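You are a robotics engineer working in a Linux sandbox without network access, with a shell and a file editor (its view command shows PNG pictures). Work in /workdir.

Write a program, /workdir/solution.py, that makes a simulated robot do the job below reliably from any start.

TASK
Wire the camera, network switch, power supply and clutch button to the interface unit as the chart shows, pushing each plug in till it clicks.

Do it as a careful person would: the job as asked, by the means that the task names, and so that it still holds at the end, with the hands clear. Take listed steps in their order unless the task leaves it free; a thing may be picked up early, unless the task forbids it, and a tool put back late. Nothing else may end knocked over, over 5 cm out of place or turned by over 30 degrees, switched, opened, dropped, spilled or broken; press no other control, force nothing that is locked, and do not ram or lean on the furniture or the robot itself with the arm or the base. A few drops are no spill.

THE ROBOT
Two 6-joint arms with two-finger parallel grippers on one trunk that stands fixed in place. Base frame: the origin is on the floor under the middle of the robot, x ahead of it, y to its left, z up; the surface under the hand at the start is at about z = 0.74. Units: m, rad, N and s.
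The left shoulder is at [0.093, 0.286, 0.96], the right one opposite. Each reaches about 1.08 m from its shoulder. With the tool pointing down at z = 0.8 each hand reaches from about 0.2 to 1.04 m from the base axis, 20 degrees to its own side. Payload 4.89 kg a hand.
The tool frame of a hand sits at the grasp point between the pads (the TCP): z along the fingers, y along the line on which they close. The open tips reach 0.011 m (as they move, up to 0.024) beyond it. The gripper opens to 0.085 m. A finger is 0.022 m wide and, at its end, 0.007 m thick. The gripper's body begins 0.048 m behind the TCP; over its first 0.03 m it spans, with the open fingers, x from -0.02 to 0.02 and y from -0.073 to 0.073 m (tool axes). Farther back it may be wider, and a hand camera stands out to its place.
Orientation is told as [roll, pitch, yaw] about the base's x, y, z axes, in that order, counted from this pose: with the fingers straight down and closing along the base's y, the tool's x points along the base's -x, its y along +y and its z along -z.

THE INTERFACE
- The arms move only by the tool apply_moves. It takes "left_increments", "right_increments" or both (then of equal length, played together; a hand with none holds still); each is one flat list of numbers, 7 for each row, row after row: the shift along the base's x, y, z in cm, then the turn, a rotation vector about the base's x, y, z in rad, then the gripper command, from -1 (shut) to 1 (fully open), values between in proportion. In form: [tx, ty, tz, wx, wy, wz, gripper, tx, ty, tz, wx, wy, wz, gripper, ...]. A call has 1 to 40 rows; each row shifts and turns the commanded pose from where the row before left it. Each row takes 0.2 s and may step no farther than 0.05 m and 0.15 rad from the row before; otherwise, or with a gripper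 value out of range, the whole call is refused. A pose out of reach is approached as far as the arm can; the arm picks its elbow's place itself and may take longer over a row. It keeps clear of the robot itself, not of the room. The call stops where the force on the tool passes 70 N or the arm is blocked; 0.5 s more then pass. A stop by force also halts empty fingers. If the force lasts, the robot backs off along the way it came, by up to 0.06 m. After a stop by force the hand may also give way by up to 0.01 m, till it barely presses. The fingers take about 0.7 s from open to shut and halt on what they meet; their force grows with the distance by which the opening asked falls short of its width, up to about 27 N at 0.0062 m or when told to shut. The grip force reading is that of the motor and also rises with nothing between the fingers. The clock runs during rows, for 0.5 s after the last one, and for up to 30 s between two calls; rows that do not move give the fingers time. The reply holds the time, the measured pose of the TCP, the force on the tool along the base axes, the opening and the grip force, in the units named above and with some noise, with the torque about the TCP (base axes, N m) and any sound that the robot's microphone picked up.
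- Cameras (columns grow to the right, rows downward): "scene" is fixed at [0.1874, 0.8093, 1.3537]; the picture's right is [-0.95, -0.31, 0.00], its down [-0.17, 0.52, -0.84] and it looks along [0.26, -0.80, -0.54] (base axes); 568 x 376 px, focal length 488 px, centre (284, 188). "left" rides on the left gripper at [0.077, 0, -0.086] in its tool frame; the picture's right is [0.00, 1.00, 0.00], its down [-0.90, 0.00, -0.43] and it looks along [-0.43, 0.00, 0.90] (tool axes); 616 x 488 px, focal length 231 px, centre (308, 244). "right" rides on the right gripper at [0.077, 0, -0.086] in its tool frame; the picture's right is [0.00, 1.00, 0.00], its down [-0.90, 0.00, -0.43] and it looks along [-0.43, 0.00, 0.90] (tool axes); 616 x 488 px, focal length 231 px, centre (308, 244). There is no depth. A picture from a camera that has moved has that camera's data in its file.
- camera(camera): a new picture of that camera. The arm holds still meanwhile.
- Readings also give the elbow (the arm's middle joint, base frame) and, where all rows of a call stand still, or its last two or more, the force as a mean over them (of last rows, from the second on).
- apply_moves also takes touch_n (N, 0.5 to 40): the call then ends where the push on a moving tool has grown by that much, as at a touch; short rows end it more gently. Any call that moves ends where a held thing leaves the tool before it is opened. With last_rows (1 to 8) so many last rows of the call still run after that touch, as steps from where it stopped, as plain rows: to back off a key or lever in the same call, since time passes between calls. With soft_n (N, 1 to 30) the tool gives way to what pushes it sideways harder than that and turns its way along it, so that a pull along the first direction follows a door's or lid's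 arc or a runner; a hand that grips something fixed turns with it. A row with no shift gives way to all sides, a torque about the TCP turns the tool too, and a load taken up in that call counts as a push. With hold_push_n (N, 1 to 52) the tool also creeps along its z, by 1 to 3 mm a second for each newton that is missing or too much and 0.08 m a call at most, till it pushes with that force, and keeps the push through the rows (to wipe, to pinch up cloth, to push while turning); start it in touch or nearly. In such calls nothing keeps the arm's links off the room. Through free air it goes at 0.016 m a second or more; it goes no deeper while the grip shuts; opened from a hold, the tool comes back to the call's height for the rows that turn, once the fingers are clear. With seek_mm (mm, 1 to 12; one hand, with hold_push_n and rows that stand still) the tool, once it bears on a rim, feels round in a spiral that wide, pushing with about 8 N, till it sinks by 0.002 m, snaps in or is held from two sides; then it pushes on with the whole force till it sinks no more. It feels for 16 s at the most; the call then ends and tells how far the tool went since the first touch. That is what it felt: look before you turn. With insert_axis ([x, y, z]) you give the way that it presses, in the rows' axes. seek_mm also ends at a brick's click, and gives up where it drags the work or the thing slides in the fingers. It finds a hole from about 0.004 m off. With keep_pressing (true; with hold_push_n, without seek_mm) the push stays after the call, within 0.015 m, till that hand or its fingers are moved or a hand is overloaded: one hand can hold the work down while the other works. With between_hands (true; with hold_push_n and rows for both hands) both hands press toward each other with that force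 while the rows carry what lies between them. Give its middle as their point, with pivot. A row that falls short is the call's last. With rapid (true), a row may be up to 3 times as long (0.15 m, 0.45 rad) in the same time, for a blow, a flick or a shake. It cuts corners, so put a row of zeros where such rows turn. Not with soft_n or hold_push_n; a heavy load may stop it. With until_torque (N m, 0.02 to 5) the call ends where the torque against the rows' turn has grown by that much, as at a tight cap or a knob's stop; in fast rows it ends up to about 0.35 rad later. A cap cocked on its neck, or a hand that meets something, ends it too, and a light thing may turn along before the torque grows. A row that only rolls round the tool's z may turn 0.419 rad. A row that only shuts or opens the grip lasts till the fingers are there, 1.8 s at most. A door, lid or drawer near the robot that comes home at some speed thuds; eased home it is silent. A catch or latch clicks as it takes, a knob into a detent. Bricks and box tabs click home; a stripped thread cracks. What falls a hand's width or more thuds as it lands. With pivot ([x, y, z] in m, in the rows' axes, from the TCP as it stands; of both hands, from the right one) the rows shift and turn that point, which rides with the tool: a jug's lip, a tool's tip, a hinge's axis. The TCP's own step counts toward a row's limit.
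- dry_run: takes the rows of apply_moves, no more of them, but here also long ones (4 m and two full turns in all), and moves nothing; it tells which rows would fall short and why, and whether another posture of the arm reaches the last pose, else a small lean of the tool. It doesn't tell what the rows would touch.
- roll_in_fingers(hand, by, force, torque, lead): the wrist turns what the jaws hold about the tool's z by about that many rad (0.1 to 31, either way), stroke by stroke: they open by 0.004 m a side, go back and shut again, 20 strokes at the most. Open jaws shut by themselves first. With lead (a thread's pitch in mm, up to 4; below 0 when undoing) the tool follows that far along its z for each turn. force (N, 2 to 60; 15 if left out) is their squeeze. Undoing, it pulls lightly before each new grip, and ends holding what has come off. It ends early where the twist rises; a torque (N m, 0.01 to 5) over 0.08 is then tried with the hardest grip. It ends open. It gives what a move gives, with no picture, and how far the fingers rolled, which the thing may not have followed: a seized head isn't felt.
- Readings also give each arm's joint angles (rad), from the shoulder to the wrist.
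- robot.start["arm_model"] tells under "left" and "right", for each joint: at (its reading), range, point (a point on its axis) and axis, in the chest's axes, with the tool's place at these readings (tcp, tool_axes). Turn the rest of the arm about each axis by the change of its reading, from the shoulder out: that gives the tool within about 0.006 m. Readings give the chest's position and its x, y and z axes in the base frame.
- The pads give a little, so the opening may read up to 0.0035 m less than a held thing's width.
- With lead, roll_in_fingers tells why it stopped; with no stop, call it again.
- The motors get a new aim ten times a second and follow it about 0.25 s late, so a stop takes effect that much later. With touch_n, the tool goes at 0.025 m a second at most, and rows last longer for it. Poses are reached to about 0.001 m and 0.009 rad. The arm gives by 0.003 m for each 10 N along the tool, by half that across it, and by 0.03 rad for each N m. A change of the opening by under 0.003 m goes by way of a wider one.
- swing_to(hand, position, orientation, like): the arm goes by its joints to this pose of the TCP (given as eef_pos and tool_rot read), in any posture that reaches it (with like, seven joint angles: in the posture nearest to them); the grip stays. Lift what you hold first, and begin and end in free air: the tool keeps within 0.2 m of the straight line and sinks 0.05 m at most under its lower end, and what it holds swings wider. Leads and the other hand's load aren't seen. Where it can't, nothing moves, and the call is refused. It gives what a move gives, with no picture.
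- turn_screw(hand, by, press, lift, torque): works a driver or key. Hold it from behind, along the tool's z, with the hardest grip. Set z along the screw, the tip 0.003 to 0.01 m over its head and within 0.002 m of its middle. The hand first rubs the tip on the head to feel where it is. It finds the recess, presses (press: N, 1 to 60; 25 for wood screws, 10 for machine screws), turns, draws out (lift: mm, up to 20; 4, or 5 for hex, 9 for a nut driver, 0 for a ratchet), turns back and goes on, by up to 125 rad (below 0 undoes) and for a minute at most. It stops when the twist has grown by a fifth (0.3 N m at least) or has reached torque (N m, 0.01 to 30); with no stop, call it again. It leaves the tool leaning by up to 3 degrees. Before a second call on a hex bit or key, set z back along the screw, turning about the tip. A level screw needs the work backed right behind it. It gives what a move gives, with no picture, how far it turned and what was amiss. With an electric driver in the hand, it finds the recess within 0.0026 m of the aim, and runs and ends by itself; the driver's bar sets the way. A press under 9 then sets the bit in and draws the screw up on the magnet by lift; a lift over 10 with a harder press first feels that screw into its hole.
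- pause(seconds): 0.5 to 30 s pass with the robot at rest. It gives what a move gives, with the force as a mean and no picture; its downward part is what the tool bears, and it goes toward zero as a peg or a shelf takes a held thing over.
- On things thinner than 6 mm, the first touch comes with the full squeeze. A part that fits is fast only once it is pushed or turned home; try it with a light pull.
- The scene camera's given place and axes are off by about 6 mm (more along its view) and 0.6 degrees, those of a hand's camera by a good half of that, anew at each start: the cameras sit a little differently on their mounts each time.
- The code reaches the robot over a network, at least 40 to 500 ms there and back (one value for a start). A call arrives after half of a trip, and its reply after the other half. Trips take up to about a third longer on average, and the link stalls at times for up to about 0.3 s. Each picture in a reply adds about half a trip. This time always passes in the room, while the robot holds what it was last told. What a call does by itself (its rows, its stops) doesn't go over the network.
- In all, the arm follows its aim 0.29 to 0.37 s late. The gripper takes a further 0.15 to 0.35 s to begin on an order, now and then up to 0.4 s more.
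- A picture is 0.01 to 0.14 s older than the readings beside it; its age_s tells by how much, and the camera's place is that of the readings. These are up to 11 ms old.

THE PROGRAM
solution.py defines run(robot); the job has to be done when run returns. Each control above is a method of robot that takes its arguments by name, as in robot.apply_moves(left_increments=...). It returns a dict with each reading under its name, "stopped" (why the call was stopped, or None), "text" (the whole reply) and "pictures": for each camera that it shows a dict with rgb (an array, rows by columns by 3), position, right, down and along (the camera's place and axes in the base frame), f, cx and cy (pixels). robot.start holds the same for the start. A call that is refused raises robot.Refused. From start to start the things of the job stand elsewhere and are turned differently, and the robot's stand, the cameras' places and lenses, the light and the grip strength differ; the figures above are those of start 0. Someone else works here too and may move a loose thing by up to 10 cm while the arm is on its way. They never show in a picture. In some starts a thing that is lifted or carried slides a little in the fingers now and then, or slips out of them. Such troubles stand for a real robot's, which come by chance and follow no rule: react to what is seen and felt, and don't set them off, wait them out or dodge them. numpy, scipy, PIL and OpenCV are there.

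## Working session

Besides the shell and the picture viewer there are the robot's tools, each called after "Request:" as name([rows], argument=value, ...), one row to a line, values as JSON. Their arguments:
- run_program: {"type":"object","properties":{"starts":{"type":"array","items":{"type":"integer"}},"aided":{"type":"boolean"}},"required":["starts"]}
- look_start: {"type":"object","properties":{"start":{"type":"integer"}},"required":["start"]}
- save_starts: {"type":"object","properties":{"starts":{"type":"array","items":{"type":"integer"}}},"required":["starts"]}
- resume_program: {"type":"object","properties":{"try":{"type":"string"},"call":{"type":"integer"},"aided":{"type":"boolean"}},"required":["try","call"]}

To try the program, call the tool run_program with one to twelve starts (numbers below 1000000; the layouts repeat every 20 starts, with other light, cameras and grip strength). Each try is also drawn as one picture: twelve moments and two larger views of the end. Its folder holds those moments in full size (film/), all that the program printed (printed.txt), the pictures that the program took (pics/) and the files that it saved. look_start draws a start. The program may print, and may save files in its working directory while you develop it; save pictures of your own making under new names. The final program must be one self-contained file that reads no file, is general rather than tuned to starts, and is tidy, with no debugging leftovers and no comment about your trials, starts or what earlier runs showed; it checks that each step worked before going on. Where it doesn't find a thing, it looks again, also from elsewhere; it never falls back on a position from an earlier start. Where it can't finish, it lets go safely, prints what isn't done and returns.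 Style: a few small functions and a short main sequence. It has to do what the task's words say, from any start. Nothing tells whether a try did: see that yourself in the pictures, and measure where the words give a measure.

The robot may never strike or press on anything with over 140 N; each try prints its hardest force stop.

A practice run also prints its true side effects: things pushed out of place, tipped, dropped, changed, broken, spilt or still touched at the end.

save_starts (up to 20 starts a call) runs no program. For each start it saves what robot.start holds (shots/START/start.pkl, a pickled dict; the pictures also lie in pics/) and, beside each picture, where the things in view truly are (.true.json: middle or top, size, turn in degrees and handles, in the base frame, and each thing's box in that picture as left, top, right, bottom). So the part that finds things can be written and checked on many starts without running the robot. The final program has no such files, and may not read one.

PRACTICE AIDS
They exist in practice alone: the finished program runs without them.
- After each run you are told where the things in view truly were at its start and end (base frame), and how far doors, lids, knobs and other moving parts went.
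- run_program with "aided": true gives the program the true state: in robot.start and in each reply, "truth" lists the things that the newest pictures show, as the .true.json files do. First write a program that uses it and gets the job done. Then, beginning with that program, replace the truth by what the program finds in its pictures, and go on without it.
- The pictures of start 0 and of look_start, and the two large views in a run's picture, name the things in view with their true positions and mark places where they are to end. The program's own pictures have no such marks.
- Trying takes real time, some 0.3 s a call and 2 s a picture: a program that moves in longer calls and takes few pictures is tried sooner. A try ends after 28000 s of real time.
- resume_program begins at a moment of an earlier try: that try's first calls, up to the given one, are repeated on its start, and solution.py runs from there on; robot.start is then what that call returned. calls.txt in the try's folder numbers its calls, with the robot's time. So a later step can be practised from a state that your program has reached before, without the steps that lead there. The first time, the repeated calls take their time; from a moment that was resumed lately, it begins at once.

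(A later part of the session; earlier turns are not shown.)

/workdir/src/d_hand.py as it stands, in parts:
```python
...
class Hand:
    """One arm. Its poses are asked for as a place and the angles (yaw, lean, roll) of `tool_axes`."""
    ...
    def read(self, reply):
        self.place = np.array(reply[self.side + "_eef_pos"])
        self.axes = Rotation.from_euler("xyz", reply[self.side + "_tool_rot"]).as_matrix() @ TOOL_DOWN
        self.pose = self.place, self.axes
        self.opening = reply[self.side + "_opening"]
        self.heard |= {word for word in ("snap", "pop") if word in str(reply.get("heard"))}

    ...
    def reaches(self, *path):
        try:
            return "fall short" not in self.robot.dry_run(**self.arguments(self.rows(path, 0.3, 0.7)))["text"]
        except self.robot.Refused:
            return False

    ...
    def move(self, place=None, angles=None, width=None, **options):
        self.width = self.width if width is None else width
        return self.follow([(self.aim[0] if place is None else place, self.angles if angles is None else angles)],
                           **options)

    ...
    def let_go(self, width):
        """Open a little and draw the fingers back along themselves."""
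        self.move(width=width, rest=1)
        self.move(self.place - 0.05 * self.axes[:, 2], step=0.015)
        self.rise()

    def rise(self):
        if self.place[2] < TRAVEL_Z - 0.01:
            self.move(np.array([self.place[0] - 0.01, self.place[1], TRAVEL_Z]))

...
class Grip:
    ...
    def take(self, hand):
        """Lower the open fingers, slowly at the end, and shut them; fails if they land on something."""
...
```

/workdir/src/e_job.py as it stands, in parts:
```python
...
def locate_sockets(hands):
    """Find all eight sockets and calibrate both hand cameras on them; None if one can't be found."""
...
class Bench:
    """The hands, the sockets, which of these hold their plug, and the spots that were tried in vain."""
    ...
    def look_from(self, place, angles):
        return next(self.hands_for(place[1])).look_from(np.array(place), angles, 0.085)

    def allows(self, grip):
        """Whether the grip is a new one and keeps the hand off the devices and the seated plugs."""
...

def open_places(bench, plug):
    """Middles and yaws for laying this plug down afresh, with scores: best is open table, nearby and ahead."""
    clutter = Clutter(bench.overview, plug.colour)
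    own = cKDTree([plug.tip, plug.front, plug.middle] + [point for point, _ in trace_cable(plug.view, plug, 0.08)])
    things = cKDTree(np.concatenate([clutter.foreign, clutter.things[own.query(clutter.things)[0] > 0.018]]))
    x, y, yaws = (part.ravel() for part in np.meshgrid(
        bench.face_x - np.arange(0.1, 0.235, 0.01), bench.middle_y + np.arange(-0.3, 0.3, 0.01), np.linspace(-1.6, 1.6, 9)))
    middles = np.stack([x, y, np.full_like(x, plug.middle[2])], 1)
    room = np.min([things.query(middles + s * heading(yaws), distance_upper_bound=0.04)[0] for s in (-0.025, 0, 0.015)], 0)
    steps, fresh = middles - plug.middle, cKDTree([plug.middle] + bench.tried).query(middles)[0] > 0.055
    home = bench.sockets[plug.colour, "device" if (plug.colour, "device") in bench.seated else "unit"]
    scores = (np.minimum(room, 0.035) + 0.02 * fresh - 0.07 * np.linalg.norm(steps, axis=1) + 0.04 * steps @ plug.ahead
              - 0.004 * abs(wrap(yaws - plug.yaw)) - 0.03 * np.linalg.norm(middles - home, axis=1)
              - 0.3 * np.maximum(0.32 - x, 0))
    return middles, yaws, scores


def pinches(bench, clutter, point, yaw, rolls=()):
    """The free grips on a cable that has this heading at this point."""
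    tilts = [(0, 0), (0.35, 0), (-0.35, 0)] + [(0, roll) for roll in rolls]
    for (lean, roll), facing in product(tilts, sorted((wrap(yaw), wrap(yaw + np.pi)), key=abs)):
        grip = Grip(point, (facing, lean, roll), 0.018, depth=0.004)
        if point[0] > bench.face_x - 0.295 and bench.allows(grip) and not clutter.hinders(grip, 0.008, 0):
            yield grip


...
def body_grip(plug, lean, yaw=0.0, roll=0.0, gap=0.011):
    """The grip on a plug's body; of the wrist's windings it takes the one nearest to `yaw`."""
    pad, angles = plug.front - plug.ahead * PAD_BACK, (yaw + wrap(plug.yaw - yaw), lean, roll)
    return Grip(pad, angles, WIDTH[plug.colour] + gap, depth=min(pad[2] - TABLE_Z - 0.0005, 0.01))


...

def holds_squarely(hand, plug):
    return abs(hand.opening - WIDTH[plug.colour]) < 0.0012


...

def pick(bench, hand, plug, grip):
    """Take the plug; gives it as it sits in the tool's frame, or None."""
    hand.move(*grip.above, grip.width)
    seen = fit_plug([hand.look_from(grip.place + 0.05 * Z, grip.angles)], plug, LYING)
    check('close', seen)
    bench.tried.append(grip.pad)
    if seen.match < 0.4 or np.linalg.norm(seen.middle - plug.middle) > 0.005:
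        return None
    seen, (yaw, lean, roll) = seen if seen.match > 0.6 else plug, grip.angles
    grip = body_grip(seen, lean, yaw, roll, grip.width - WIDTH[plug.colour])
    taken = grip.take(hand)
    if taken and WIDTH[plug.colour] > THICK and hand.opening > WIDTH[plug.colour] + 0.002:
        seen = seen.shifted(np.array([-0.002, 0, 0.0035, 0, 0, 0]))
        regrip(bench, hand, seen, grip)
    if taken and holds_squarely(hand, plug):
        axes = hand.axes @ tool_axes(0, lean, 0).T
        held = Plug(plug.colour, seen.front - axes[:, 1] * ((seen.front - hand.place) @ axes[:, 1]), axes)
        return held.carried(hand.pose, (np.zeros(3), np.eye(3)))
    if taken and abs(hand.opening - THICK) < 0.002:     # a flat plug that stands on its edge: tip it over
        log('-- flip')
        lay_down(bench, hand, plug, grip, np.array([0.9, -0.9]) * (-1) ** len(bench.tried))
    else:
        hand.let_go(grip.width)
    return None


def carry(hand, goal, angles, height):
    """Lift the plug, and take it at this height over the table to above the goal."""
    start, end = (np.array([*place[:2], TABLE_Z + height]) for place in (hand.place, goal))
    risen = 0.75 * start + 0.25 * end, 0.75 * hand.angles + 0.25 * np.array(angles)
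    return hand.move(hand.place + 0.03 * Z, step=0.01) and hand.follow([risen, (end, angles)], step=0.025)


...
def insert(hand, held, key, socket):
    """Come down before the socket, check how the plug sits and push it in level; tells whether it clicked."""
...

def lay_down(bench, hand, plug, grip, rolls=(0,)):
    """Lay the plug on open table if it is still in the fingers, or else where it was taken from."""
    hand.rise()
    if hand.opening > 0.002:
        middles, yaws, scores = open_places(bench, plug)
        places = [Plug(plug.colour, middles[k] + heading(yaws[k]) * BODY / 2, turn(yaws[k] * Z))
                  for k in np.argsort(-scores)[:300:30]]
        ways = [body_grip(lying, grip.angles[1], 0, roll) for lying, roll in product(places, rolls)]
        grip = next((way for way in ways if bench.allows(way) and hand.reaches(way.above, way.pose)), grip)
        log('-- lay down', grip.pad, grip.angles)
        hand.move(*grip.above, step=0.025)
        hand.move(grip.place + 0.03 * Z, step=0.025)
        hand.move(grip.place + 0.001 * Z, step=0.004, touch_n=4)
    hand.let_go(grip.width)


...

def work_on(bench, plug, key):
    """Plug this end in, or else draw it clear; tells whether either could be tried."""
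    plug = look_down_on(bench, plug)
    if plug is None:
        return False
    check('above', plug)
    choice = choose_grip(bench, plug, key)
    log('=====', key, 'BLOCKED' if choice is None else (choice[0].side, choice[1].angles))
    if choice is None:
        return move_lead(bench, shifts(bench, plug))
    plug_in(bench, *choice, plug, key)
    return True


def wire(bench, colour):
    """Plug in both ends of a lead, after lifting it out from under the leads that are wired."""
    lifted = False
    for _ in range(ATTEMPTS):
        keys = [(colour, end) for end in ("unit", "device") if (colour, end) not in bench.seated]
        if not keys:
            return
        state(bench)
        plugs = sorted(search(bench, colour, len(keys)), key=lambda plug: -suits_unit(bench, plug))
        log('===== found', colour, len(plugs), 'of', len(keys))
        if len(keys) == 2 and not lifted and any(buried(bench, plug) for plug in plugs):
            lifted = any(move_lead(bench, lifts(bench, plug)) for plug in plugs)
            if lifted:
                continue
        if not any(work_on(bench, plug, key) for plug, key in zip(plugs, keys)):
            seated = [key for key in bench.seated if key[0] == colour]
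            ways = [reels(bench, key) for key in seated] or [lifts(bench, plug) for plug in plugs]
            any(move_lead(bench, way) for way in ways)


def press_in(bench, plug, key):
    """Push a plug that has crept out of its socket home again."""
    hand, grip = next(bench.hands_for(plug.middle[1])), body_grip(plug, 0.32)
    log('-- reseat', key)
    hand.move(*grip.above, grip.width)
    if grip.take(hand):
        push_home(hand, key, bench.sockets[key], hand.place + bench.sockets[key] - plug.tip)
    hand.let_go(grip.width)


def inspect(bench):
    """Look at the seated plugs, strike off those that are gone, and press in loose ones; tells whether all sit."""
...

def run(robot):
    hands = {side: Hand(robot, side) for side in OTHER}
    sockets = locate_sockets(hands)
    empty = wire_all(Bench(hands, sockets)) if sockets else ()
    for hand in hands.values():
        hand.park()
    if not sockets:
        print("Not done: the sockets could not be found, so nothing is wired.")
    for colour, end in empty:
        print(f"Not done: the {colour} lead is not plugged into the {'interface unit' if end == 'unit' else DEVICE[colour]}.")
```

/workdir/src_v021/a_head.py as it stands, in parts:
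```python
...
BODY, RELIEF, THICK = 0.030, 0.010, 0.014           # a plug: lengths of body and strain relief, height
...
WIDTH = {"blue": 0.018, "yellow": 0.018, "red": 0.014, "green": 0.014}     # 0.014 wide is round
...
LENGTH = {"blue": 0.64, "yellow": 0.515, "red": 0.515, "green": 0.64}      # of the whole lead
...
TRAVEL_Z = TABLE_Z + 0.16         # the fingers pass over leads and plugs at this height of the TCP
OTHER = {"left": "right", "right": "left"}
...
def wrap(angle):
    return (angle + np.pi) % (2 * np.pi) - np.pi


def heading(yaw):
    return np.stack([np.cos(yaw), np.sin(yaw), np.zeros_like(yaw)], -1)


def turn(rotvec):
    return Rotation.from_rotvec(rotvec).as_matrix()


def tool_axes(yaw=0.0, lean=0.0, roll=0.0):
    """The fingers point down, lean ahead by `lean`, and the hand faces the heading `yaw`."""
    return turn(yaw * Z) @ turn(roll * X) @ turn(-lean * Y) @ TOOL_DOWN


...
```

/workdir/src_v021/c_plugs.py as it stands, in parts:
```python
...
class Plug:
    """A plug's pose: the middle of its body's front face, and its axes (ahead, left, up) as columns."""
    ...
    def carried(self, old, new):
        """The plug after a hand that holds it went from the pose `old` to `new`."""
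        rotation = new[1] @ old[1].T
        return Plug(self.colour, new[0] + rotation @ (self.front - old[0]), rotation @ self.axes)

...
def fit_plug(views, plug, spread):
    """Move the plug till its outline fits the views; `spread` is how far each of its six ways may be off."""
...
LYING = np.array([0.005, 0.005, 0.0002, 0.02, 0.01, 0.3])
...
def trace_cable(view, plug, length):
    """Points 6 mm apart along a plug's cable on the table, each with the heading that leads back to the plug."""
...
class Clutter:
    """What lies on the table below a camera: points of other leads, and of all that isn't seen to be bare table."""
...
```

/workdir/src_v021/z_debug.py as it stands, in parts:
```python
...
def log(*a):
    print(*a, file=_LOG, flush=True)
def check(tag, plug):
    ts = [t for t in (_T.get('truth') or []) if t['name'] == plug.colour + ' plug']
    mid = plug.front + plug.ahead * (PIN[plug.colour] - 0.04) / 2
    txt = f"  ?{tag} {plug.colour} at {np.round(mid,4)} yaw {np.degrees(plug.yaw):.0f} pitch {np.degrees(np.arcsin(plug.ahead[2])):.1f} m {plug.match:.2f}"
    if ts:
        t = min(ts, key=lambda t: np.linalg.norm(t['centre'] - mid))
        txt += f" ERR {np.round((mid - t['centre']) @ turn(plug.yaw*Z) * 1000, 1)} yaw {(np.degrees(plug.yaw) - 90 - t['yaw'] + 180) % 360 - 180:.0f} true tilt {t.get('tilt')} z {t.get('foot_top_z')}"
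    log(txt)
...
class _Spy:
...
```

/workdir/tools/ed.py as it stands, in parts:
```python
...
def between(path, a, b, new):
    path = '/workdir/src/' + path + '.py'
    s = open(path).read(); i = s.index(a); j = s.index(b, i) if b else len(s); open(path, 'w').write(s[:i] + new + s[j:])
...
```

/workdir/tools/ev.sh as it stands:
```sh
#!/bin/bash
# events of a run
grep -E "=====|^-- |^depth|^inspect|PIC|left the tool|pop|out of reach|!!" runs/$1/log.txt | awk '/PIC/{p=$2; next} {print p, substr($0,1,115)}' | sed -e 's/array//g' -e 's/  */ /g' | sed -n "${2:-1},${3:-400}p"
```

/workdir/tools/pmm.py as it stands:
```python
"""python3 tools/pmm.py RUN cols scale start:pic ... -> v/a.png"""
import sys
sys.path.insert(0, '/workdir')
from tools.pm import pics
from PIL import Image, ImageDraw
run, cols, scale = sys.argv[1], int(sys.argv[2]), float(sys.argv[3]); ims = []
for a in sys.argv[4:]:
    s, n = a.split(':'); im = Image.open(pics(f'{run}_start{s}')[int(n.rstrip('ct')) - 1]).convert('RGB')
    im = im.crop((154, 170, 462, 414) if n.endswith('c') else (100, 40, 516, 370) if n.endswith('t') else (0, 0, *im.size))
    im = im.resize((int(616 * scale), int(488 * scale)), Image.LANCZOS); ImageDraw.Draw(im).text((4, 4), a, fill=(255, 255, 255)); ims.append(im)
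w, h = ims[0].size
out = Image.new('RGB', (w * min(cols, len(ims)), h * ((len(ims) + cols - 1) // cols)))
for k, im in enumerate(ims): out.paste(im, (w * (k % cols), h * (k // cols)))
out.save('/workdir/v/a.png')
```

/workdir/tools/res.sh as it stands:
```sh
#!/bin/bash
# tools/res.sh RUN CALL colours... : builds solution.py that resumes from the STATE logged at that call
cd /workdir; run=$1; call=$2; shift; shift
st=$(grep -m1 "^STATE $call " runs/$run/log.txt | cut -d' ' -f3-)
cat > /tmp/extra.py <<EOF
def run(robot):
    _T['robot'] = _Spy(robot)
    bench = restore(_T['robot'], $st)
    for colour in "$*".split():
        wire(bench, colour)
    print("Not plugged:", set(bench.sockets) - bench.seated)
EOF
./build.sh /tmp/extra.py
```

View /workdir/v/a.png

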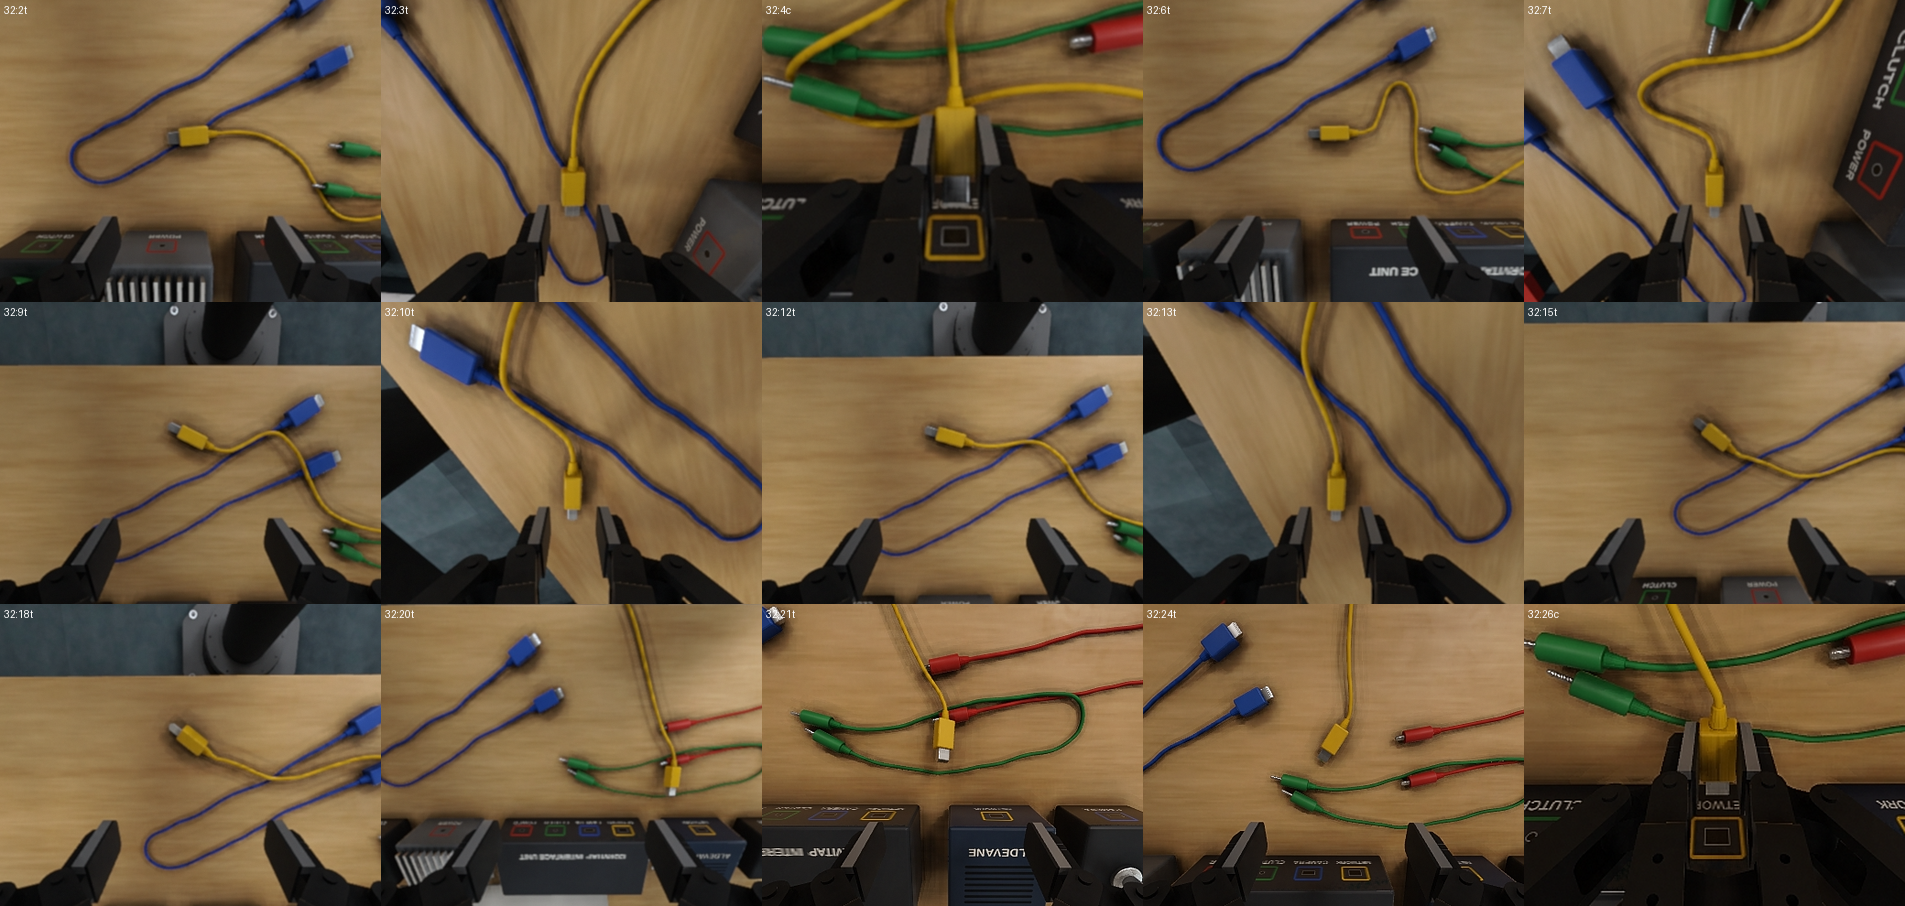

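```bash
cd /workdir && cp src/e_job.py /tmp/e_job_regrip.py && python3 - <<'EOF'
import sys; sys.path.insert(0,'/workdir')
from tools.ed import *
between(J, "def open_places(", "def pinches", '''def open_places(bench, plug, near):
    """Middles and yaws for laying a plug down afresh, with scores: best is open table close to the pose `near`."""
    clutter = Clutter(bench.overview, plug.colour)
    own = cKDTree([plug.tip, plug.front, plug.middle] + [point for point, _ in trace_cable(plug.view, plug, 0.08)])
    things = cKDTree(np.concatenate([clutter.foreign, clutter.things[own.query(clutter.things)[0] > 0.018]]))
    x, y, yaws = (part.ravel() for part in np.meshgrid(
        bench.face_x - np.arange(0.1, 0.235, 0.01), bench.middle_y + np.arange(-0.3, 0.3, 0.01), np.linspace(-1.6, 1.6, 9)))
    middles = np.stack([x, y, np.full_like(x, plug.middle[2])], 1)
    room = np.min([things.query(middles + s * heading(yaws), distance_upper_bound=0.04)[0] for s in (-0.025, 0, 0.015)], 0)
    steps, fresh = middles - near.middle, cKDTree([plug.middle] + bench.tried).query(middles)[0] > 0.055
    seated = [key for key in bench.seated if key[0] == plug.colour]
    span = np.linalg.norm(middles - bench.sockets[seated[0] if seated else (plug.colour, "unit")], axis=1)
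    scores = (np.minimum(room, 0.035) + 0.02 * fresh - 0.07 * np.linalg.norm(steps, axis=1) + 0.04 * steps @ near.ahead
              - 0.004 * abs(wrap(yaws - near.yaw)) - 0.03 * span - 0.3 * np.maximum(0.32 - x, 0)
              - np.maximum(span - 0.6 * LENGTH[plug.colour], 0))
    return middles, yaws, scores


''')
sub(J, "open_places(bench, plug)\n    for k,", "open_places(bench, plug, plug)\n    for k,")
between(J, "def holds_squarely(", "def carry", '''def pick(bench, hand, plug, grip):
    """Shut the fingers on the plug; gives it as it sits in the tool's frame, or None if it isn't held squarely."""
    hand.move(*grip.above, grip.width)
    seen = fit_plug([hand.look_from(grip.place + 0.05 * Z, grip.angles)], plug, LYING)
    check('close', seen)
    bench.tried.append(grip.pad)
    if seen.match < 0.4 or np.linalg.norm(seen.middle - plug.middle) > 0.005:
        return None
    seen, (yaw, lean, roll) = seen if seen.match > 0.6 else plug, grip.angles
    grip = body_grip(seen, lean, yaw, roll, grip.width - WIDTH[plug.colour])
    if not grip.take(hand) or abs(hand.opening - WIDTH[plug.colour]) > 0.0012:
        return None
    axes = hand.axes @ tool_axes(0, lean, 0).T
    held = Plug(plug.colour, seen.front - axes[:, 1] * ((seen.front - hand.place) @ axes[:, 1]), axes)
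    return held.carried(hand.pose, (np.zeros(3), np.eye(3)))


''')
between(J, "def lay_down(", "def work_on", '''def lay_down(bench, hand, plug, grip, key, rolls):
    """Lay the plug on open table before its socket, where its cable lies slack, or else where it was taken from."""
    hand.move(hand.place - 0.025 * X * (hand.place[2] < TRAVEL_Z), step=0.01)
    hand.rise()
    if hand.opening > 0.002:
        middles, yaws, scores = open_places(bench, plug, Plug(plug.colour, bench.sockets[key] - 0.1 * X, np.eye(3)))
        places = [Plug(plug.colour, middles[k] + heading(yaws[k]) * BODY / 2, turn(yaws[k] * Z))
                  for k in np.argsort(-scores)[:150:30]]
        ways = [body_grip(lying, grip.angles[1], 0, roll) for roll, lying in product(rolls, places)]
        grip = next((way for way in ways if bench.allows(way) and hand.reaches(way.above, way.pose)), grip)
        log('-- lay down', grip.pad, grip.angles)
        hand.move(*grip.above, step=0.025)
        hand.move(grip.place + 0.03 * Z, step=0.025)
        hand.move(grip.place + 0.001 * Z, step=0.004, touch_n=4)
    hand.let_go(grip.width)


def plug_in(bench, hand, grip, plug, key):
    """Take the plug to its socket and push it in; one that stood on its edge or won't go in is laid down there."""
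    socket, angles = bench.sockets[key], (0, grip.angles[1], 0)
    height = 0.2 if any(colour == plug.colour for colour, _ in bench.seated) else 0.1
    held = pick(bench, hand, plug, grip)
    tipped = not held and WIDTH[plug.colour] > THICK and THICK - 0.001 < hand.opening < 0.0232
    log('-- tipped' * bool(tipped), hand.opening)
    if not held and not tipped:
        hand.let_go(grip.width)
    elif carry(hand, socket - 0.065 * X, angles, height) and held and insert(hand, held, key, socket):
        bench.seated.add(key)
        bench.tried.clear()
        hand.let_go(grip.width)
    else:
        lay_down(bench, hand, plug, grip, key, (0,))


''')
EOF
grep -n "^STATE" runs/022_start32/log.txt | cut -c1-20 | tr '\n' ' '; tools/res.sh 021_start36 178 yellow
```

```text
1:STATE 0 {'sockets' 53:STATE 37 {'socket 80:STATE 56 {'socket 107:STATE 75 {'socke 137:STATE 97 {'socke 166:STATE 117 {'sock 196:STATE 138 {'sock 221:STATE 155 {'sock 
```

Request:
resume_program(try="021_start36", call=178, aided=true)

```text
start 36: the program ran to its end; ended at 544 s after 55 calls; force stops 0; side effects: none; picture: runs/023_start36/film.png
truly, at the start (base frame, m): blue lead middle [0.276, -0.297, 0.743]; blue plug middle [0.298, -0.135, 0.747], turned 1.0 degrees; blue plug middle [0.248, -0.136, 0.747], turned 1.0 degrees; yellow lead middle [0.417, -0.242, 0.743]; yellow plug middle [0.407, -0.106, 0.747], turned 19.0 degrees; yellow plug middle [0.36, -0.122, 0.747], turned 19.0 degrees; red lead middle [0.239, 0.113, 0.743]; red plug middle [0.255, -0.02, 0.747], turned 176.0 degrees; red plug middle [0.205, -0.016, 0.747], turned 176.0 degrees; green lead middle [0.381, 0.181, 0.743]; green plug middle [0.397, 0.012, 0.747], turned 161.0 degrees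; green plug middle [0.349, 0.028, 0.747], turned 161.0 degrees; wiring chart middle [0.741, -0.102, 0.873], turned -86.0 degrees; gear cover middle [0.53, -0.64, 0.76], turned -90.0 degrees
truly, at the end (base frame, m): blue lead middle [0.275, -0.297, 0.743]; blue plug middle [0.298, -0.135, 0.747], turned 1.0 degrees; blue plug middle [0.245, -0.137, 0.747], turned -3.0 degrees; yellow lead middle [0.319, 0.162, 0.756]; yellow plug middle [0.305, 0.053, 0.747], turned -38.0 degrees; yellow plug middle [0.451, 0.15, 0.781], turned 90.0 degrees; red lead middle [0.236, 0.113, 0.743]; red plug middle [0.255, -0.02, 0.747], turned 176.0 degrees; red plug middle [0.205, -0.016, 0.747], turned 176.0 degrees; green lead middle [0.383, 0.18, 0.743]; green plug middle [0.399, 0.013, 0.747], turned 156.0 degrees; green plug middle [0.352, 0.028, 0.747], turned 164.0 degrees; thumb nut middle [0.43, -0.63, 0.747], turned -90.0 degrees; gear cover middle [0.53, -0.64, 0.76], turned -90.0 degrees; thumb nut middle [0.43, -0.69, 0.747], turned -90.0 degrees; new pinion middle [0.3, -0.7, 0.751], turned -90.0 degrees
Not plugged: {('blue', 'unit'), ('blue', 'device'), ('green', 'unit'), ('red', 'device'), ('green', 'device'), ('red', 'unit')}
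```

```bash
cd /workdir && tools/ev.sh 023_start36 | cut -c1-110; grep -E "\?(above|fit)|pop" runs/023_start36/log.txt | cut -c1-200; python3 tools/pmm.py 023 4 0.7 36:1t 36:2t 36:4t 36:5t 36:7t 36:8t 36:9t 36:10t
```

```text
PIC1 ===== found yellow 1 of 1
PIC2 ===== ('yellow', 'device') BLOCKED
PIC2 -- drag left [0.3257 0.1534 0.743 ] [-0.5879 0. 0. ] 4 0 (12, ([0.3047, 0.0391, 0.747 ]), np.float64(
PIC2 -- moved True
PIC4 ===== found yellow 1 of 1
PIC5 ===== ('yellow', 'device') BLOCKED
PIC5 -- drag left [ 0.3194 -0.0012 0.743 ] [1.1656 0. 0. ] 4 0 (2, ([ 0.3647, -0.0609, 0.747 ]), np.float6
PIC5 -- moved True
PIC7 ===== found yellow 1 of 1
PIC8 ===== ('yellow', 'device') ('left', ([1.0391, 0.1 , 0. ]))
PIC10 depth [0.0131 0.001 0.0014] {'snap'}
  ?above yellow at [0.2512 0.2254 0.747 ] yaw 132 pitch -0.0 m 0.86 ERR [-1.3  0.9 -2. ] yaw 180 true tilt 91 z [0.74, 0.759]
  ?above yellow at [0.3367 0.0393 0.747 ] yaw 67 pitch 0.0 m 0.93 ERR [-1.2  0.9  0. ] yaw -179 true tilt 90 z [0.74, 0.754]
  ?above yellow at [ 0.3814 -0.0381  0.747 ] yaw 60 pitch -0.0 m 0.88 ERR [-1.3 -0.   0. ] yaw 180 true tilt 90 z [0.74, 0.754]
  ?fit yellow at [0.4086 0.149  0.7724] yaw 1 pitch -6.6 m 0.94 ERR [-0.4  0.  -0.6] yaw -179 true tilt 90 z [0.766, 0.78]
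```

View /workdir/v/a.png

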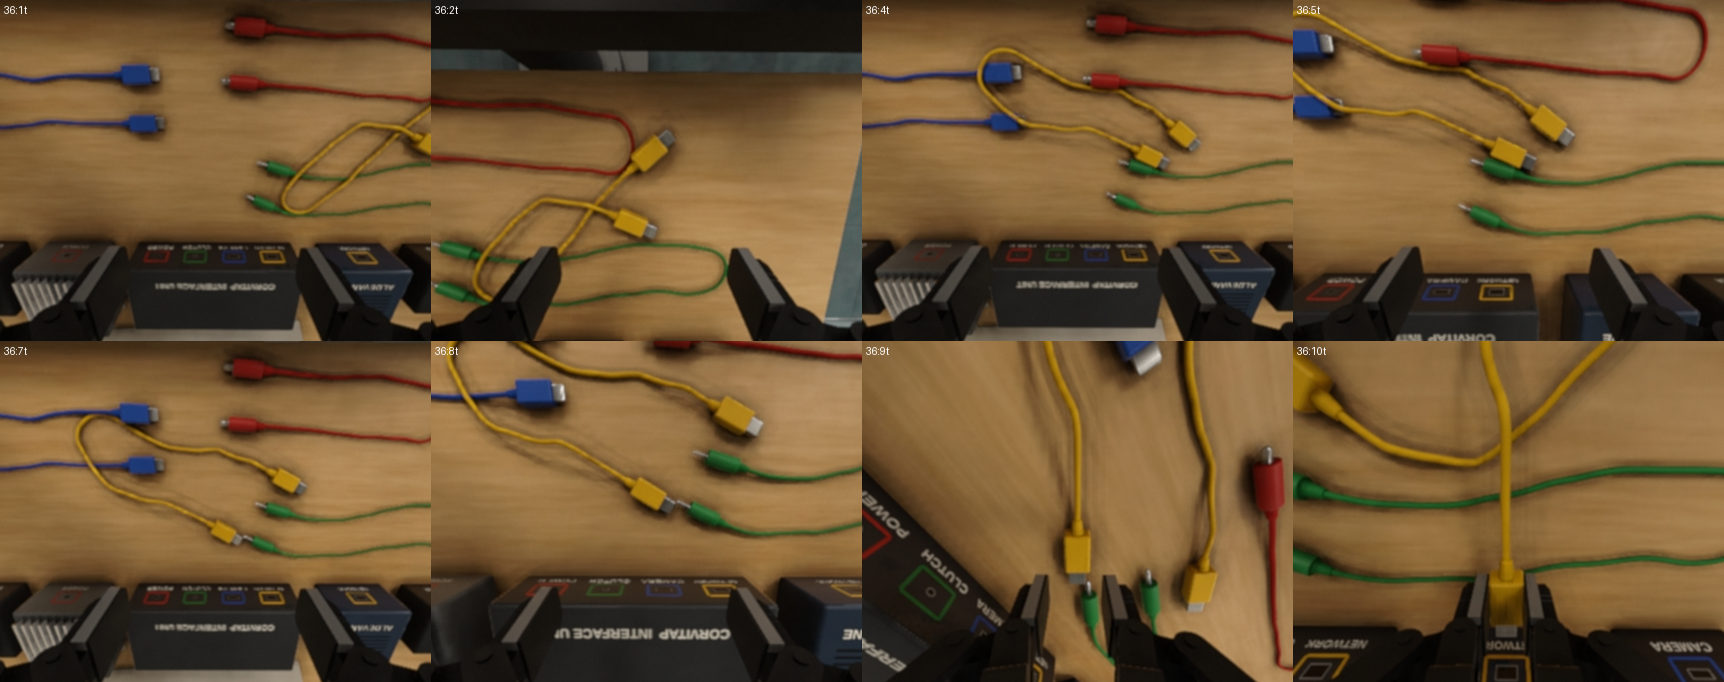

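```bash
cd /workdir && python3 - <<'EOF'
s=open('src/e_job.py').read()
w=s[s.index('def wire(bench'):s.index('def press_in')].replace('("unit", "device")','("device", "unit")')
open('exp/stress.py','w').write(w+'''
def run(robot):
    robot = _T['robot'] = _Spy(robot)
    hands = {side: Hand(robot, side) for side in OTHER}
    bench = Bench(hands, locate_sockets(hands))
    for colour in ("yellow", "blue"):
        wire(bench, colour)
    inspect(bench)
    print("seated", len(bench.seated))
''')
EOF
./build.sh exp/stress.py; cat tools/brief.py
```

```text
"""one line per colour: B blocked, P pick, ok/x insertion, t tilt, d drag, L lift, R reel, ! failed"""
import sys, re, glob
for d in sorted(glob.glob(f'/workdir/runs/{sys.argv[1]}_start*'), key=lambda d: int(d.split('start')[1])):
    out, pic, col, kind = [], 0, None, 'd'
    for l in open(d + '/log.txt'):
        m = re.search(r'PIC(\d+)', l)
        if m: pic = m.group(1)
        if l.startswith('===== found'):
            w = l.split(); kind = 'd'
            if w[2] != col: col = w[2]; out.append('|' + col[0].upper() + ':')
            if w[3] != w[5]: out.append(f'lost{pic}')
        elif l.startswith('====='): out.append(('B' if 'BLOCKED' in l else 'P') + ('u' if 'unit' in l else 'd') + pic); kind = 'd'
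        elif l.startswith('-- traced'): kind = 'R' if 'socket' in l else 'L'
        elif l.startswith('-- moved'): out.append(kind + ('' if 'True' in l else '!'))
        elif l.startswith('-- no way'): out.append(kind + '0')
        elif l.startswith('-- flip'): out.append('FLIP')
        elif l.startswith('-- reseat'): out.append('RESEAT')
        elif l.startswith('depth'): out.append(('t' if 'tilted' in l else '') + ('ok' if 'snap' in l else 'x'))
        elif l.startswith('#') and ('left the' in l or 'stopped in' in l and 'touch_n' not in l and 'hold_push' not in l): out.append('STOP' + l.split()[0])
        elif l.startswith('#') and 'pop' in l: out.append('POP' + l.split()[0])
        elif l.startswith('#') and 'out of reach' in l: out.append('OOR' + l.split()[0])
        elif l.startswith('inspect') and float(l.split(')')[1].split()[0]) < 0.7: out.append('low' + l.split(')')[1].split()[0])
    print(d.split('start')[1], ' '.join(out))
```

Request:
run_program(starts=[12,16,6,1,11,18,8,19], aided=true)

```text
start 12: the program ran to its end; ended at 553 s after 299 calls; force stops 0; side effects: none; picture: runs/024_start12/film.png
truly, at the start (base frame, m): blue lead middle [0.435, -0.139, 0.743]; blue plug middle [0.382, 0.016, 0.747], turned 28.0 degrees; blue plug middle [0.338, -0.008, 0.747], turned 28.0 degrees; yellow lead middle [0.529, -0.2, 0.75]; yellow plug middle [0.506, -0.064, 0.747], turned 31.0 degrees; yellow plug middle [0.463, -0.09, 0.747], turned 31.0 degrees; red lead middle [0.414, 0.329, 0.743]; red plug middle [0.463, 0.205, 0.747], turned -169.0 degrees; red plug middle [0.414, 0.196, 0.747], turned -169.0 degrees; green lead middle [0.484, 0.212, 0.743]; green plug middle [0.512, 0.045, 0.747], turned 168.0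 degrees; green plug middle [0.463, 0.055, 0.747], turned 168.0 degrees; wiring chart middle [0.82, -0.091, 0.873], turned -89.0 degrees
truly, at the end (base frame, m): blue lead middle [0.475, 0.201, 0.755]; blue plug middle [0.549, 0.375, 0.78], turned -90.0 degrees; blue plug middle [0.549, 0.076, 0.781], turned -90.0 degrees; yellow lead middle [0.543, 0.401, 0.777]; yellow plug middle [0.525, 0.261, 0.751], turned 20.0 degrees; yellow plug middle [0.448, 0.367, 0.75], turned -75.0 degrees; red lead middle [0.414, 0.33, 0.743]; red plug middle [0.463, 0.205, 0.747], turned -169.0 degrees; red plug middle [0.414, 0.196, 0.747], turned -171.0 degrees; green lead middle [0.484, 0.223, 0.743]; green plug middle [0.477, 0.072, 0.747], turned 136.0 degrees; green plug middle [0.452, 0.065, 0.747], turned 164.0 degrees; new pinion middle [0.4, -0.6, 0.751], turned -90.0 degrees; toothed slide middle [0.375, -0.701, 0.76], turned -90.0 degrees; thumb nut middle [0.53, -0.59, 0.747], turned -90.0 degrees; thumb nut middle [0.53, -0.53, 0.747], turned -90.0 degrees
seated 2

start 16: the program ran to its end; ended at 281 s after 149 calls; force stops 0; side effects: none; picture: runs/024_start16/film.png
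truly, at the start (base frame, m): blue lead middle [0.276, -0.297, 0.743]; blue plug middle [0.298, -0.135, 0.747], turned 1.0 degrees; blue plug middle [0.248, -0.136, 0.747], turned 1.0 degrees; yellow lead middle [0.417, -0.242, 0.743]; yellow plug middle [0.407, -0.106, 0.747], turned 19.0 degrees; yellow plug middle [0.36, -0.122, 0.747], turned 19.0 degrees; red lead middle [0.239, 0.113, 0.743]; red plug middle [0.255, -0.02, 0.747], turned 176.0 degrees; red plug middle [0.205, -0.016, 0.747], turned 176.0 degrees; green lead middle [0.381, 0.181, 0.743]; green plug middle [0.397, 0.012, 0.747], turned 161.0 degrees; green plug middle [0.349, 0.028, 0.747], turned 161.0 degrees; wiring chart middle [0.741, -0.102, 0.873], turned -86.0 degrees
truly, at the end (base frame, m): blue lead middle [0.355, 0.083, 0.77]; blue plug middle [0.449, 0.275, 0.78], turned -89.0 degrees; blue plug middle [0.449, -0.024, 0.781], turned -90.0 degrees; yellow lead middle [0.335, 0.092, 0.758]; yellow plug middle [0.451, 0.15, 0.78], turned -90.0 degrees; yellow plug middle [0.451, 0.028, 0.78], turned -90.0 degrees; red lead middle [0.238, 0.113, 0.743]; red plug middle [0.253, -0.02, 0.747], turned 178.0 degrees; red plug middle [0.205, -0.016, 0.747], turned 176.0 degrees; green lead middle [0.38, 0.18, 0.743]; green plug middle [0.389, 0.011, 0.747], turned 160.0 degrees; green plug middle [0.349, 0.028, 0.747], turned 161.0 degrees; thumb nut middle [0.43, -0.63, 0.747], turned -90.0 degrees; gear cover middle [0.53, -0.64, 0.76], turned -90.0 degrees; thumb nut middle [0.43, -0.69, 0.747], turned -90.0 degrees; new pinion middle [0.3, -0.7, 0.751], turned -90.0 degrees
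seated 4

start 6: the program ran to its end; ended at 267 s after 145 calls; force stops 0; side effects: none; picture: runs/024_start6/film.png
truly, at the start (base frame, m): blue lead middle [0.284, -0.303, 0.743]; blue plug middle [0.346, -0.151, 0.747], turned -13.0 degrees; yellow lead middle [0.389, -0.251, 0.743]; yellow plug middle [0.467, -0.14, 0.747], turned -24.0 degrees; yellow plug middle [0.421, -0.12, 0.747], turned -24.0 degrees; green lead middle [0.367, 0.134, 0.743]; green plug middle [0.458, -0.006, 0.747], turned -156.0 degrees; green plug middle [0.412, -0.026, 0.747], turned -156.0 degrees; wiring chart middle [0.78, -0.158, 0.873], turned -90.0 degrees; gear cover middle [0.58, -0.69, 0.76], turned -90.0 degrees; thumb nut middle [0.48, -0.68, 0.747], turned -90.0 degrees; light switch rocker middle [0.935, 0.15, 1.123], turned to 7.0 degrees (shut -7.0, open 7.0); thumb nut middle [0.48, -0.74, 0.747], turned -90.0 degrees
truly, at the end (base frame, m): blue lead middle [0.414, 0.028, 0.764]; blue plug middle [0.499, 0.225, 0.78], turned -89.0 degrees; blue plug middle [0.499, -0.073, 0.778], turned -91.0 degrees; yellow lead middle [0.392, 0.021, 0.76]; yellow plug middle [0.501, 0.1, 0.78], turned -90.0 degrees; yellow plug middle [0.501, -0.022, 0.779], turned -90.0 degrees; red lead middle [0.239, 0.08, 0.739]; red plug middle [0.332, -0.016, 0.747], turned -148.0 degrees; red plug middle [0.283, -0.047, 0.747], turned -148.0 degrees; green lead middle [0.367, 0.134, 0.743]; green plug middle [0.457, -0.006, 0.747], turned -156.0 degrees; green plug middle [0.411, -0.026, 0.747], turned -156.0 degrees; thumb nut middle [0.48, -0.68, 0.747], turned -90.0 degrees; thumb nut middle [0.48, -0.74, 0.747], turned -90.0 degrees; gear cover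 middle [0.58, -0.69, 0.76], turned -90.0 degrees; new pinion middle [0.35, -0.75, 0.751], turned -90.0 degrees
truly, parts that move: light switch rocker turns from -7 (shut) to 7 (open) degrees: 7 at the start, 7 to 7 on the way, 7 at the end
seated 4

start 1: the program ran to its end; ended at 371 s after 193 calls; force stops 0; side effects: none; picture: runs/024_start1/film.png
truly, at the start (base frame, m): blue lead middle [0.33, -0.316, 0.743]; blue plug middle [0.321, -0.153, 0.747], turned 12.0 degrees; blue plug middle [0.272, -0.163, 0.747], turned 12.0 degrees; yellow lead middle [0.453, -0.258, 0.743]; yellow plug middle [0.463, -0.123, 0.747], turned 6.0 degrees; yellow plug middle [0.413, -0.128, 0.747], turned 6.0 degrees; red lead middle [0.257, 0.122, 0.743]; red plug middle [0.316, 0.003, 0.747], turned -164.0 degrees; red plug middle [0.268, -0.011, 0.747], turned -164.0 degrees; green lead middle [0.322, 0.149, 0.743]; green plug middle [0.412, 0.01, 0.747], turned -156.0 degrees; green plug middle [0.366, -0.011, 0.747], turned -156.0 degrees; wiring chart middle [0.783, -0.171, 0.873], turned -92.0 degrees; gear cover middle [0.58, -0.59, 0.76], turned -90.0 degrees
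truly, at the end (base frame, m): blue lead middle [0.413, 0.114, 0.763]; blue plug middle [0.5, 0.325, 0.78], turned -90.0 degrees; blue plug middle [0.499, 0.026, 0.781], turned -90.0 degrees; yellow lead middle [0.384, 0.143, 0.756]; yellow plug middle [0.501, 0.2, 0.78], turned -90.0 degrees; yellow plug middle [0.501, 0.078, 0.78], turned -90.0 degrees; red lead middle [0.252, 0.118, 0.743]; red plug middle [0.316, -0.002, 0.747], turned -154.0 degrees; red plug middle [0.268, -0.011, 0.747], turned -164.0 degrees; green lead middle [0.309, 0.184, 0.743]; green plug middle [0.375, 0.042, 0.747], turned -175.0 degrees; green plug middle [0.362, 0.027, 0.747], turned -144.0 degrees; thumb nut middle [0.48, -0.58, 0.747], turned -90.0 degrees; thumb nut middle [0.48, -0.64, 0.747], turned -90.0 degrees; new pinion middle [0.35, -0.65, 0.751], turned -90.0 degrees; gear cover middle [0.58, -0.59, 0.76], turned -90.0 degrees
seated 4

start 11: the program ran to its end; ended at 407 s after 195 calls; force stops 0; side effects: none; picture: runs/024_start11/film.png
truly, at the start (base frame, m): blue lead middle [0.527, -0.259, 0.744]; blue plug middle [0.482, -0.101, 0.747], turned 17.0 degrees; blue plug middle [0.44, -0.123, 0.747], turned 26.0 degrees; yellow lead middle [0.544, -0.219, 0.743]; yellow plug middle [0.611, -0.104, 0.747], turned -13.0 degrees; yellow plug middle [0.565, -0.083, 0.747], turned -19.0 degrees; red lead middle [0.424, 0.147, 0.743]; red plug middle [0.483, 0.027, 0.747], turned -165.0 degrees; red plug middle [0.435, 0.014, 0.747], turned -165.0 degrees; green lead middle [0.563, 0.166, 0.743]; green plug middle [0.609, 0.007, 0.747], turned -173.0 degrees; green plug middle [0.559, 0.001, 0.747], turned -173.0 degrees; wiring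 chart middle [0.961, -0.133, 0.873], turned -90.0 degrees
truly, at the end (base frame, m): blue lead middle [0.534, 0.179, 0.759]; blue plug middle [0.65, 0.026, 0.78], turned -90.0 degrees; blue plug middle [0.649, 0.324, 0.78], turned -88.0 degrees; yellow lead middle [0.543, 0.101, 0.763]; yellow plug middle [0.65, 0.199, 0.78], turned -87.0 degrees; yellow plug middle [0.651, 0.078, 0.78], turned -90.0 degrees; red lead middle [0.423, 0.147, 0.743]; red plug middle [0.486, 0.028, 0.747], turned -160.0 degrees; red plug middle [0.433, 0.013, 0.747], turned -164.0 degrees; green lead middle [0.563, 0.164, 0.743]; green plug middle [0.609, 0.007, 0.747], turned -173.0 degrees; green plug middle [0.559, -0.003, 0.747], turned -171.0 degrees; new pinion middle [0.5, -0.65, 0.751], turned -90.0 degrees; toothed slide middle [0.475, -0.751, 0.76], turned -90.0 degrees; thumb nut middle [0.63, -0.58, 0.747], turned -90.0 degrees; thumb nut middle [0.63, -0.64, 0.747], turned -90.0 degrees
seated 4

start 18: the program ran to its end; ended at 321 s after 152 calls; force stops 0; side effects: none; picture: runs/024_start18/film.png
truly, at the start (base frame, m): blue lead middle [0.395, -0.224, 0.743]; blue plug middle [0.379, -0.062, 0.747], turned 14.0 degrees; blue plug middle [0.331, -0.074, 0.747], turned 15.0 degrees; yellow lead middle [0.43, -0.325, 0.744]; yellow plug middle [0.515, -0.216, 0.747], turned -27.0 degrees; yellow plug middle [0.459, -0.194, 0.747], turned -27.0 degrees; red lead middle [0.393, 0.184, 0.743]; red plug middle [0.376, 0.052, 0.747], turned 164.0 degrees; red plug middle [0.328, 0.066, 0.747], turned 161.0 degrees; green lead middle [0.466, 0.167, 0.743]; green plug middle [0.47, 0.002, 0.747], turned 178.0 degrees; green plug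 middle [0.42, 0.007, 0.747], turned 174.0 degrees; light switch rocker middle [0.985, 0.25, 1.123], turned to 7.0 degrees (shut -7.0, open 7.0); wiring chart middle [0.825, -0.062, 0.873], turned -96.0 degrees
truly, at the end (base frame, m): blue lead middle [0.473, 0.127, 0.76]; blue plug middle [0.549, 0.324, 0.781], turned -88.0 degrees; blue plug middle [0.549, 0.026, 0.779], turned -90.0 degrees; yellow lead middle [0.501, 0.106, 0.76]; yellow plug middle [0.552, 0.2, 0.78], turned -90.0 degrees; yellow plug middle [0.551, 0.078, 0.78], turned -90.0 degrees; red lead middle [0.393, 0.184, 0.743]; red plug middle [0.376, 0.052, 0.747], turned 164.0 degrees; red plug middle [0.328, 0.066, 0.747], turned 161.0 degrees; green lead middle [0.467, 0.167, 0.743]; green plug middle [0.451, 0.005, 0.747], turned 164.0 degrees; green plug middle [0.423, 0.006, 0.747], turned 169.0 degrees; new pinion middle [0.4, -0.65, 0.751], turned -90.0 degrees; thumb nut middle [0.53, -0.58, 0.747], turned -90.0 degrees; thumb nut middle [0.53, -0.64, 0.747], turned -90.0 degrees; toothed slide middle [0.375, -0.751, 0.76], turned -90.0 degrees
truly, parts that move: light switch rocker turns from -7 (shut) to 7 (open) degrees: 7 at the start, 7 to 7 on the way, 7 at the end
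seated 4

start 8: the program ran to its end; ended at 452 s after 206 calls; force stops 0; side effects: none; picture: runs/024_start8/film.png
truly, at the start (base frame, m): blue lead middle [0.29, -0.258, 0.743]; blue plug middle [0.348, -0.106, 0.747], turned -12.0 degrees; blue plug middle [0.299, -0.095, 0.747], turned -12.0 degrees; yellow lead middle [0.46, -0.09, 0.743]; yellow plug middle [0.476, 0.044, 0.747], turned 4.0 degrees; yellow plug middle [0.426, 0.041, 0.747], turned 4.0 degrees; red lead middle [0.268, 0.226, 0.743]; red plug middle [0.34, 0.113, 0.747], turned -158.0 degrees; red plug middle [0.293, 0.094, 0.747], turned -158.0 degrees; green lead middle [0.399, 0.344, 0.743]; green plug middle [0.484, 0.202, 0.747], turned -158.0 degrees; green plug middle [0.437, 0.183, 0.747], turned -158.0 degrees; wiring chart middle [0.783, -0.088, 0.873], turned -96.0 degrees
truly, at the end (base frame, m): blue lead middle [0.389, 0.212, 0.76]; blue plug middle [0.499, 0.375, 0.78], turned -90.0 degrees; blue plug middle [0.499, 0.076, 0.78], turned -90.0 degrees; yellow lead middle [0.384, 0.192, 0.758]; yellow plug middle [0.501, 0.25, 0.78], turned -90.0 degrees; yellow plug middle [0.501, 0.128, 0.78], turned -90.0 degrees; red lead middle [0.267, 0.225, 0.743]; red plug middle [0.334, 0.11, 0.747], turned -160.0 degrees; red plug middle [0.293, 0.094, 0.747], turned -158.0 degrees; green lead middle [0.399, 0.344, 0.743]; green plug middle [0.484, 0.202, 0.747], turned -158.0 degrees; green plug middle [0.438, 0.183, 0.747], turned -158.0 degrees; thumb nut middle [0.48, -0.59, 0.747], turned -90.0 degrees; new pinion middle [0.35, -0.6, 0.751], turned -90.0 degrees; thumb nut middle [0.48, -0.53, 0.747], turned -90.0 degrees; toothed slide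 middle [0.325, -0.701, 0.76], turned -90.0 degrees
seated 4

start 19: the program ran to its end; ended at 650 s after 249 calls; force stops 0; side effects: none; picture: runs/024_start19/film.png
truly, at the start (base frame, m): blue lead middle [0.412, -0.215, 0.743]; blue plug middle [0.419, -0.051, 0.747], turned 6.0 degrees; blue plug middle [0.369, -0.057, 0.747], turned 6.0 degrees; yellow lead middle [0.52, -0.251, 0.743]; yellow plug middle [0.534, -0.116, 0.747], turned 5.0 degrees; yellow plug middle [0.484, -0.12, 0.747], turned 5.0 degrees; red lead middle [0.376, 0.195, 0.743]; red plug middle [0.447, 0.082, 0.747], turned -158.0 degrees; red plug middle [0.401, 0.064, 0.747], turned -158.0 degrees; green lead middle [0.545, 0.299, 0.743]; green plug middle [0.57, 0.135, 0.747], turned 180.0 degrees; green plug middle [0.519, 0.135, 0.747], turned 180.0 degrees; thumb nut middle [0.58, -0.63, 0.747], turned -90.0 degrees; gear cover middle [0.68, -0.64, 0.76], turned -90.0 degrees; thumb nut middle [0.58, -0.69, 0.747], turned -90.0 degrees; wiring chart middle [0.867, -0.141, 0.873], turned -95.0 degrees
truly, at the end (base frame, m): blue lead middle [0.392, 0.163, 0.689]; blue plug middle [0.597, 0.27, 0.78], turned -75.0 degrees; yellow lead middle [0.484, 0.083, 0.762]; yellow plug middle [0.601, 0.15, 0.78], turned -90.0 degrees; yellow plug middle [0.601, 0.029, 0.781], turned -91.0 degrees; red lead middle [0.376, 0.195, 0.743]; red plug middle [0.446, 0.082, 0.747], turned -159.0 degrees; red plug middle [0.399, 0.063, 0.747], turned -160.0 degrees; green lead middle [0.545, 0.299, 0.743]; green plug middle [0.57, 0.135, 0.747], turned 180.0 degrees; green plug middle [0.519, 0.135, 0.747], turned 180.0 degrees; new pinion middle [0.45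, -0.7, 0.751], turned -90.0 degrees; thumb nut middle [0.58, -0.63, 0.747], turned -90.0 degrees; toothed slide middle [0.425, -0.801, 0.76], turned -90.0 degrees; thumb nut middle [0.58, -0.69, 0.747], turned -90.0 degrees; gear cover middle [0.68, -0.64, 0.76], turned -90.0 degrees
seated 3
```

```bash
cd /workdir && sed -i "s/elif l.startswith('-- flip'): out.append('FLIP')/elif l.startswith('-- tipped'): out.append('TIP' + l.split()[-1][3:])/; s/out.append(('B' if 'BLOCKED' in l else 'P')/out.append(('B' if 'BLOCKED' in l else 'Pr' if re.search(r'0\\\\.2 *\\\\]', l) else 'P')/" tools/brief.py; python3 tools/brief.py 024; grep -h -A14 "===== .*0\.2 *\]" runs/024_start*/log.txt | grep -E "^ 0\.0|tipped" | tr '\n' ' '
```

```text
1 |Y: Prd21 ok Pru25 TIP195 Pu28 ok |B: Pd32 ok Pu36 ok
6 OOR#21 |Y: Pd21 ok Pu25 ok |B: Pd29 ok Pu33 ok
8 |Y: Bd21 d Bd24 d Pd27 ok Bu31 d Pu34 ok |B: Pd38 ok Pu42 ok
11 |Y: Prd21 ok Pu25 ok |B: L Bd33 d Pd36 x tok Pu40 ok
12 |Y: Prd21 STOP#59 Prd24 TIP194 Pd27 ok Bu31 d Bu34 d! R Pu39 Bu42 d Pu45 TIP139 Pu48 TIP143 R0 |B: Pd54 POP#237 Pd57 ok Pu61 ok low0.27
16 OOR#21 |Y: Prd21 ok Pu25 ok |B: Pd29 ok Pu33 ok
18 |Y: Pd21 ok Pu25 ok |B: Pd29 ok Pu33 ok
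19 |Y: Pd21 ok Pu25 ok |B: Pd29 ok lost35 R lost41 R0 lost46 R0 lost51 R0 lost56 R0 lost61 R0 lost66 R0 lost71 R0 lost76 R0
 0.0191 -- tipped 0.0195  0.0191  0.0192 -- tipped 0.0194  0.0191 
```

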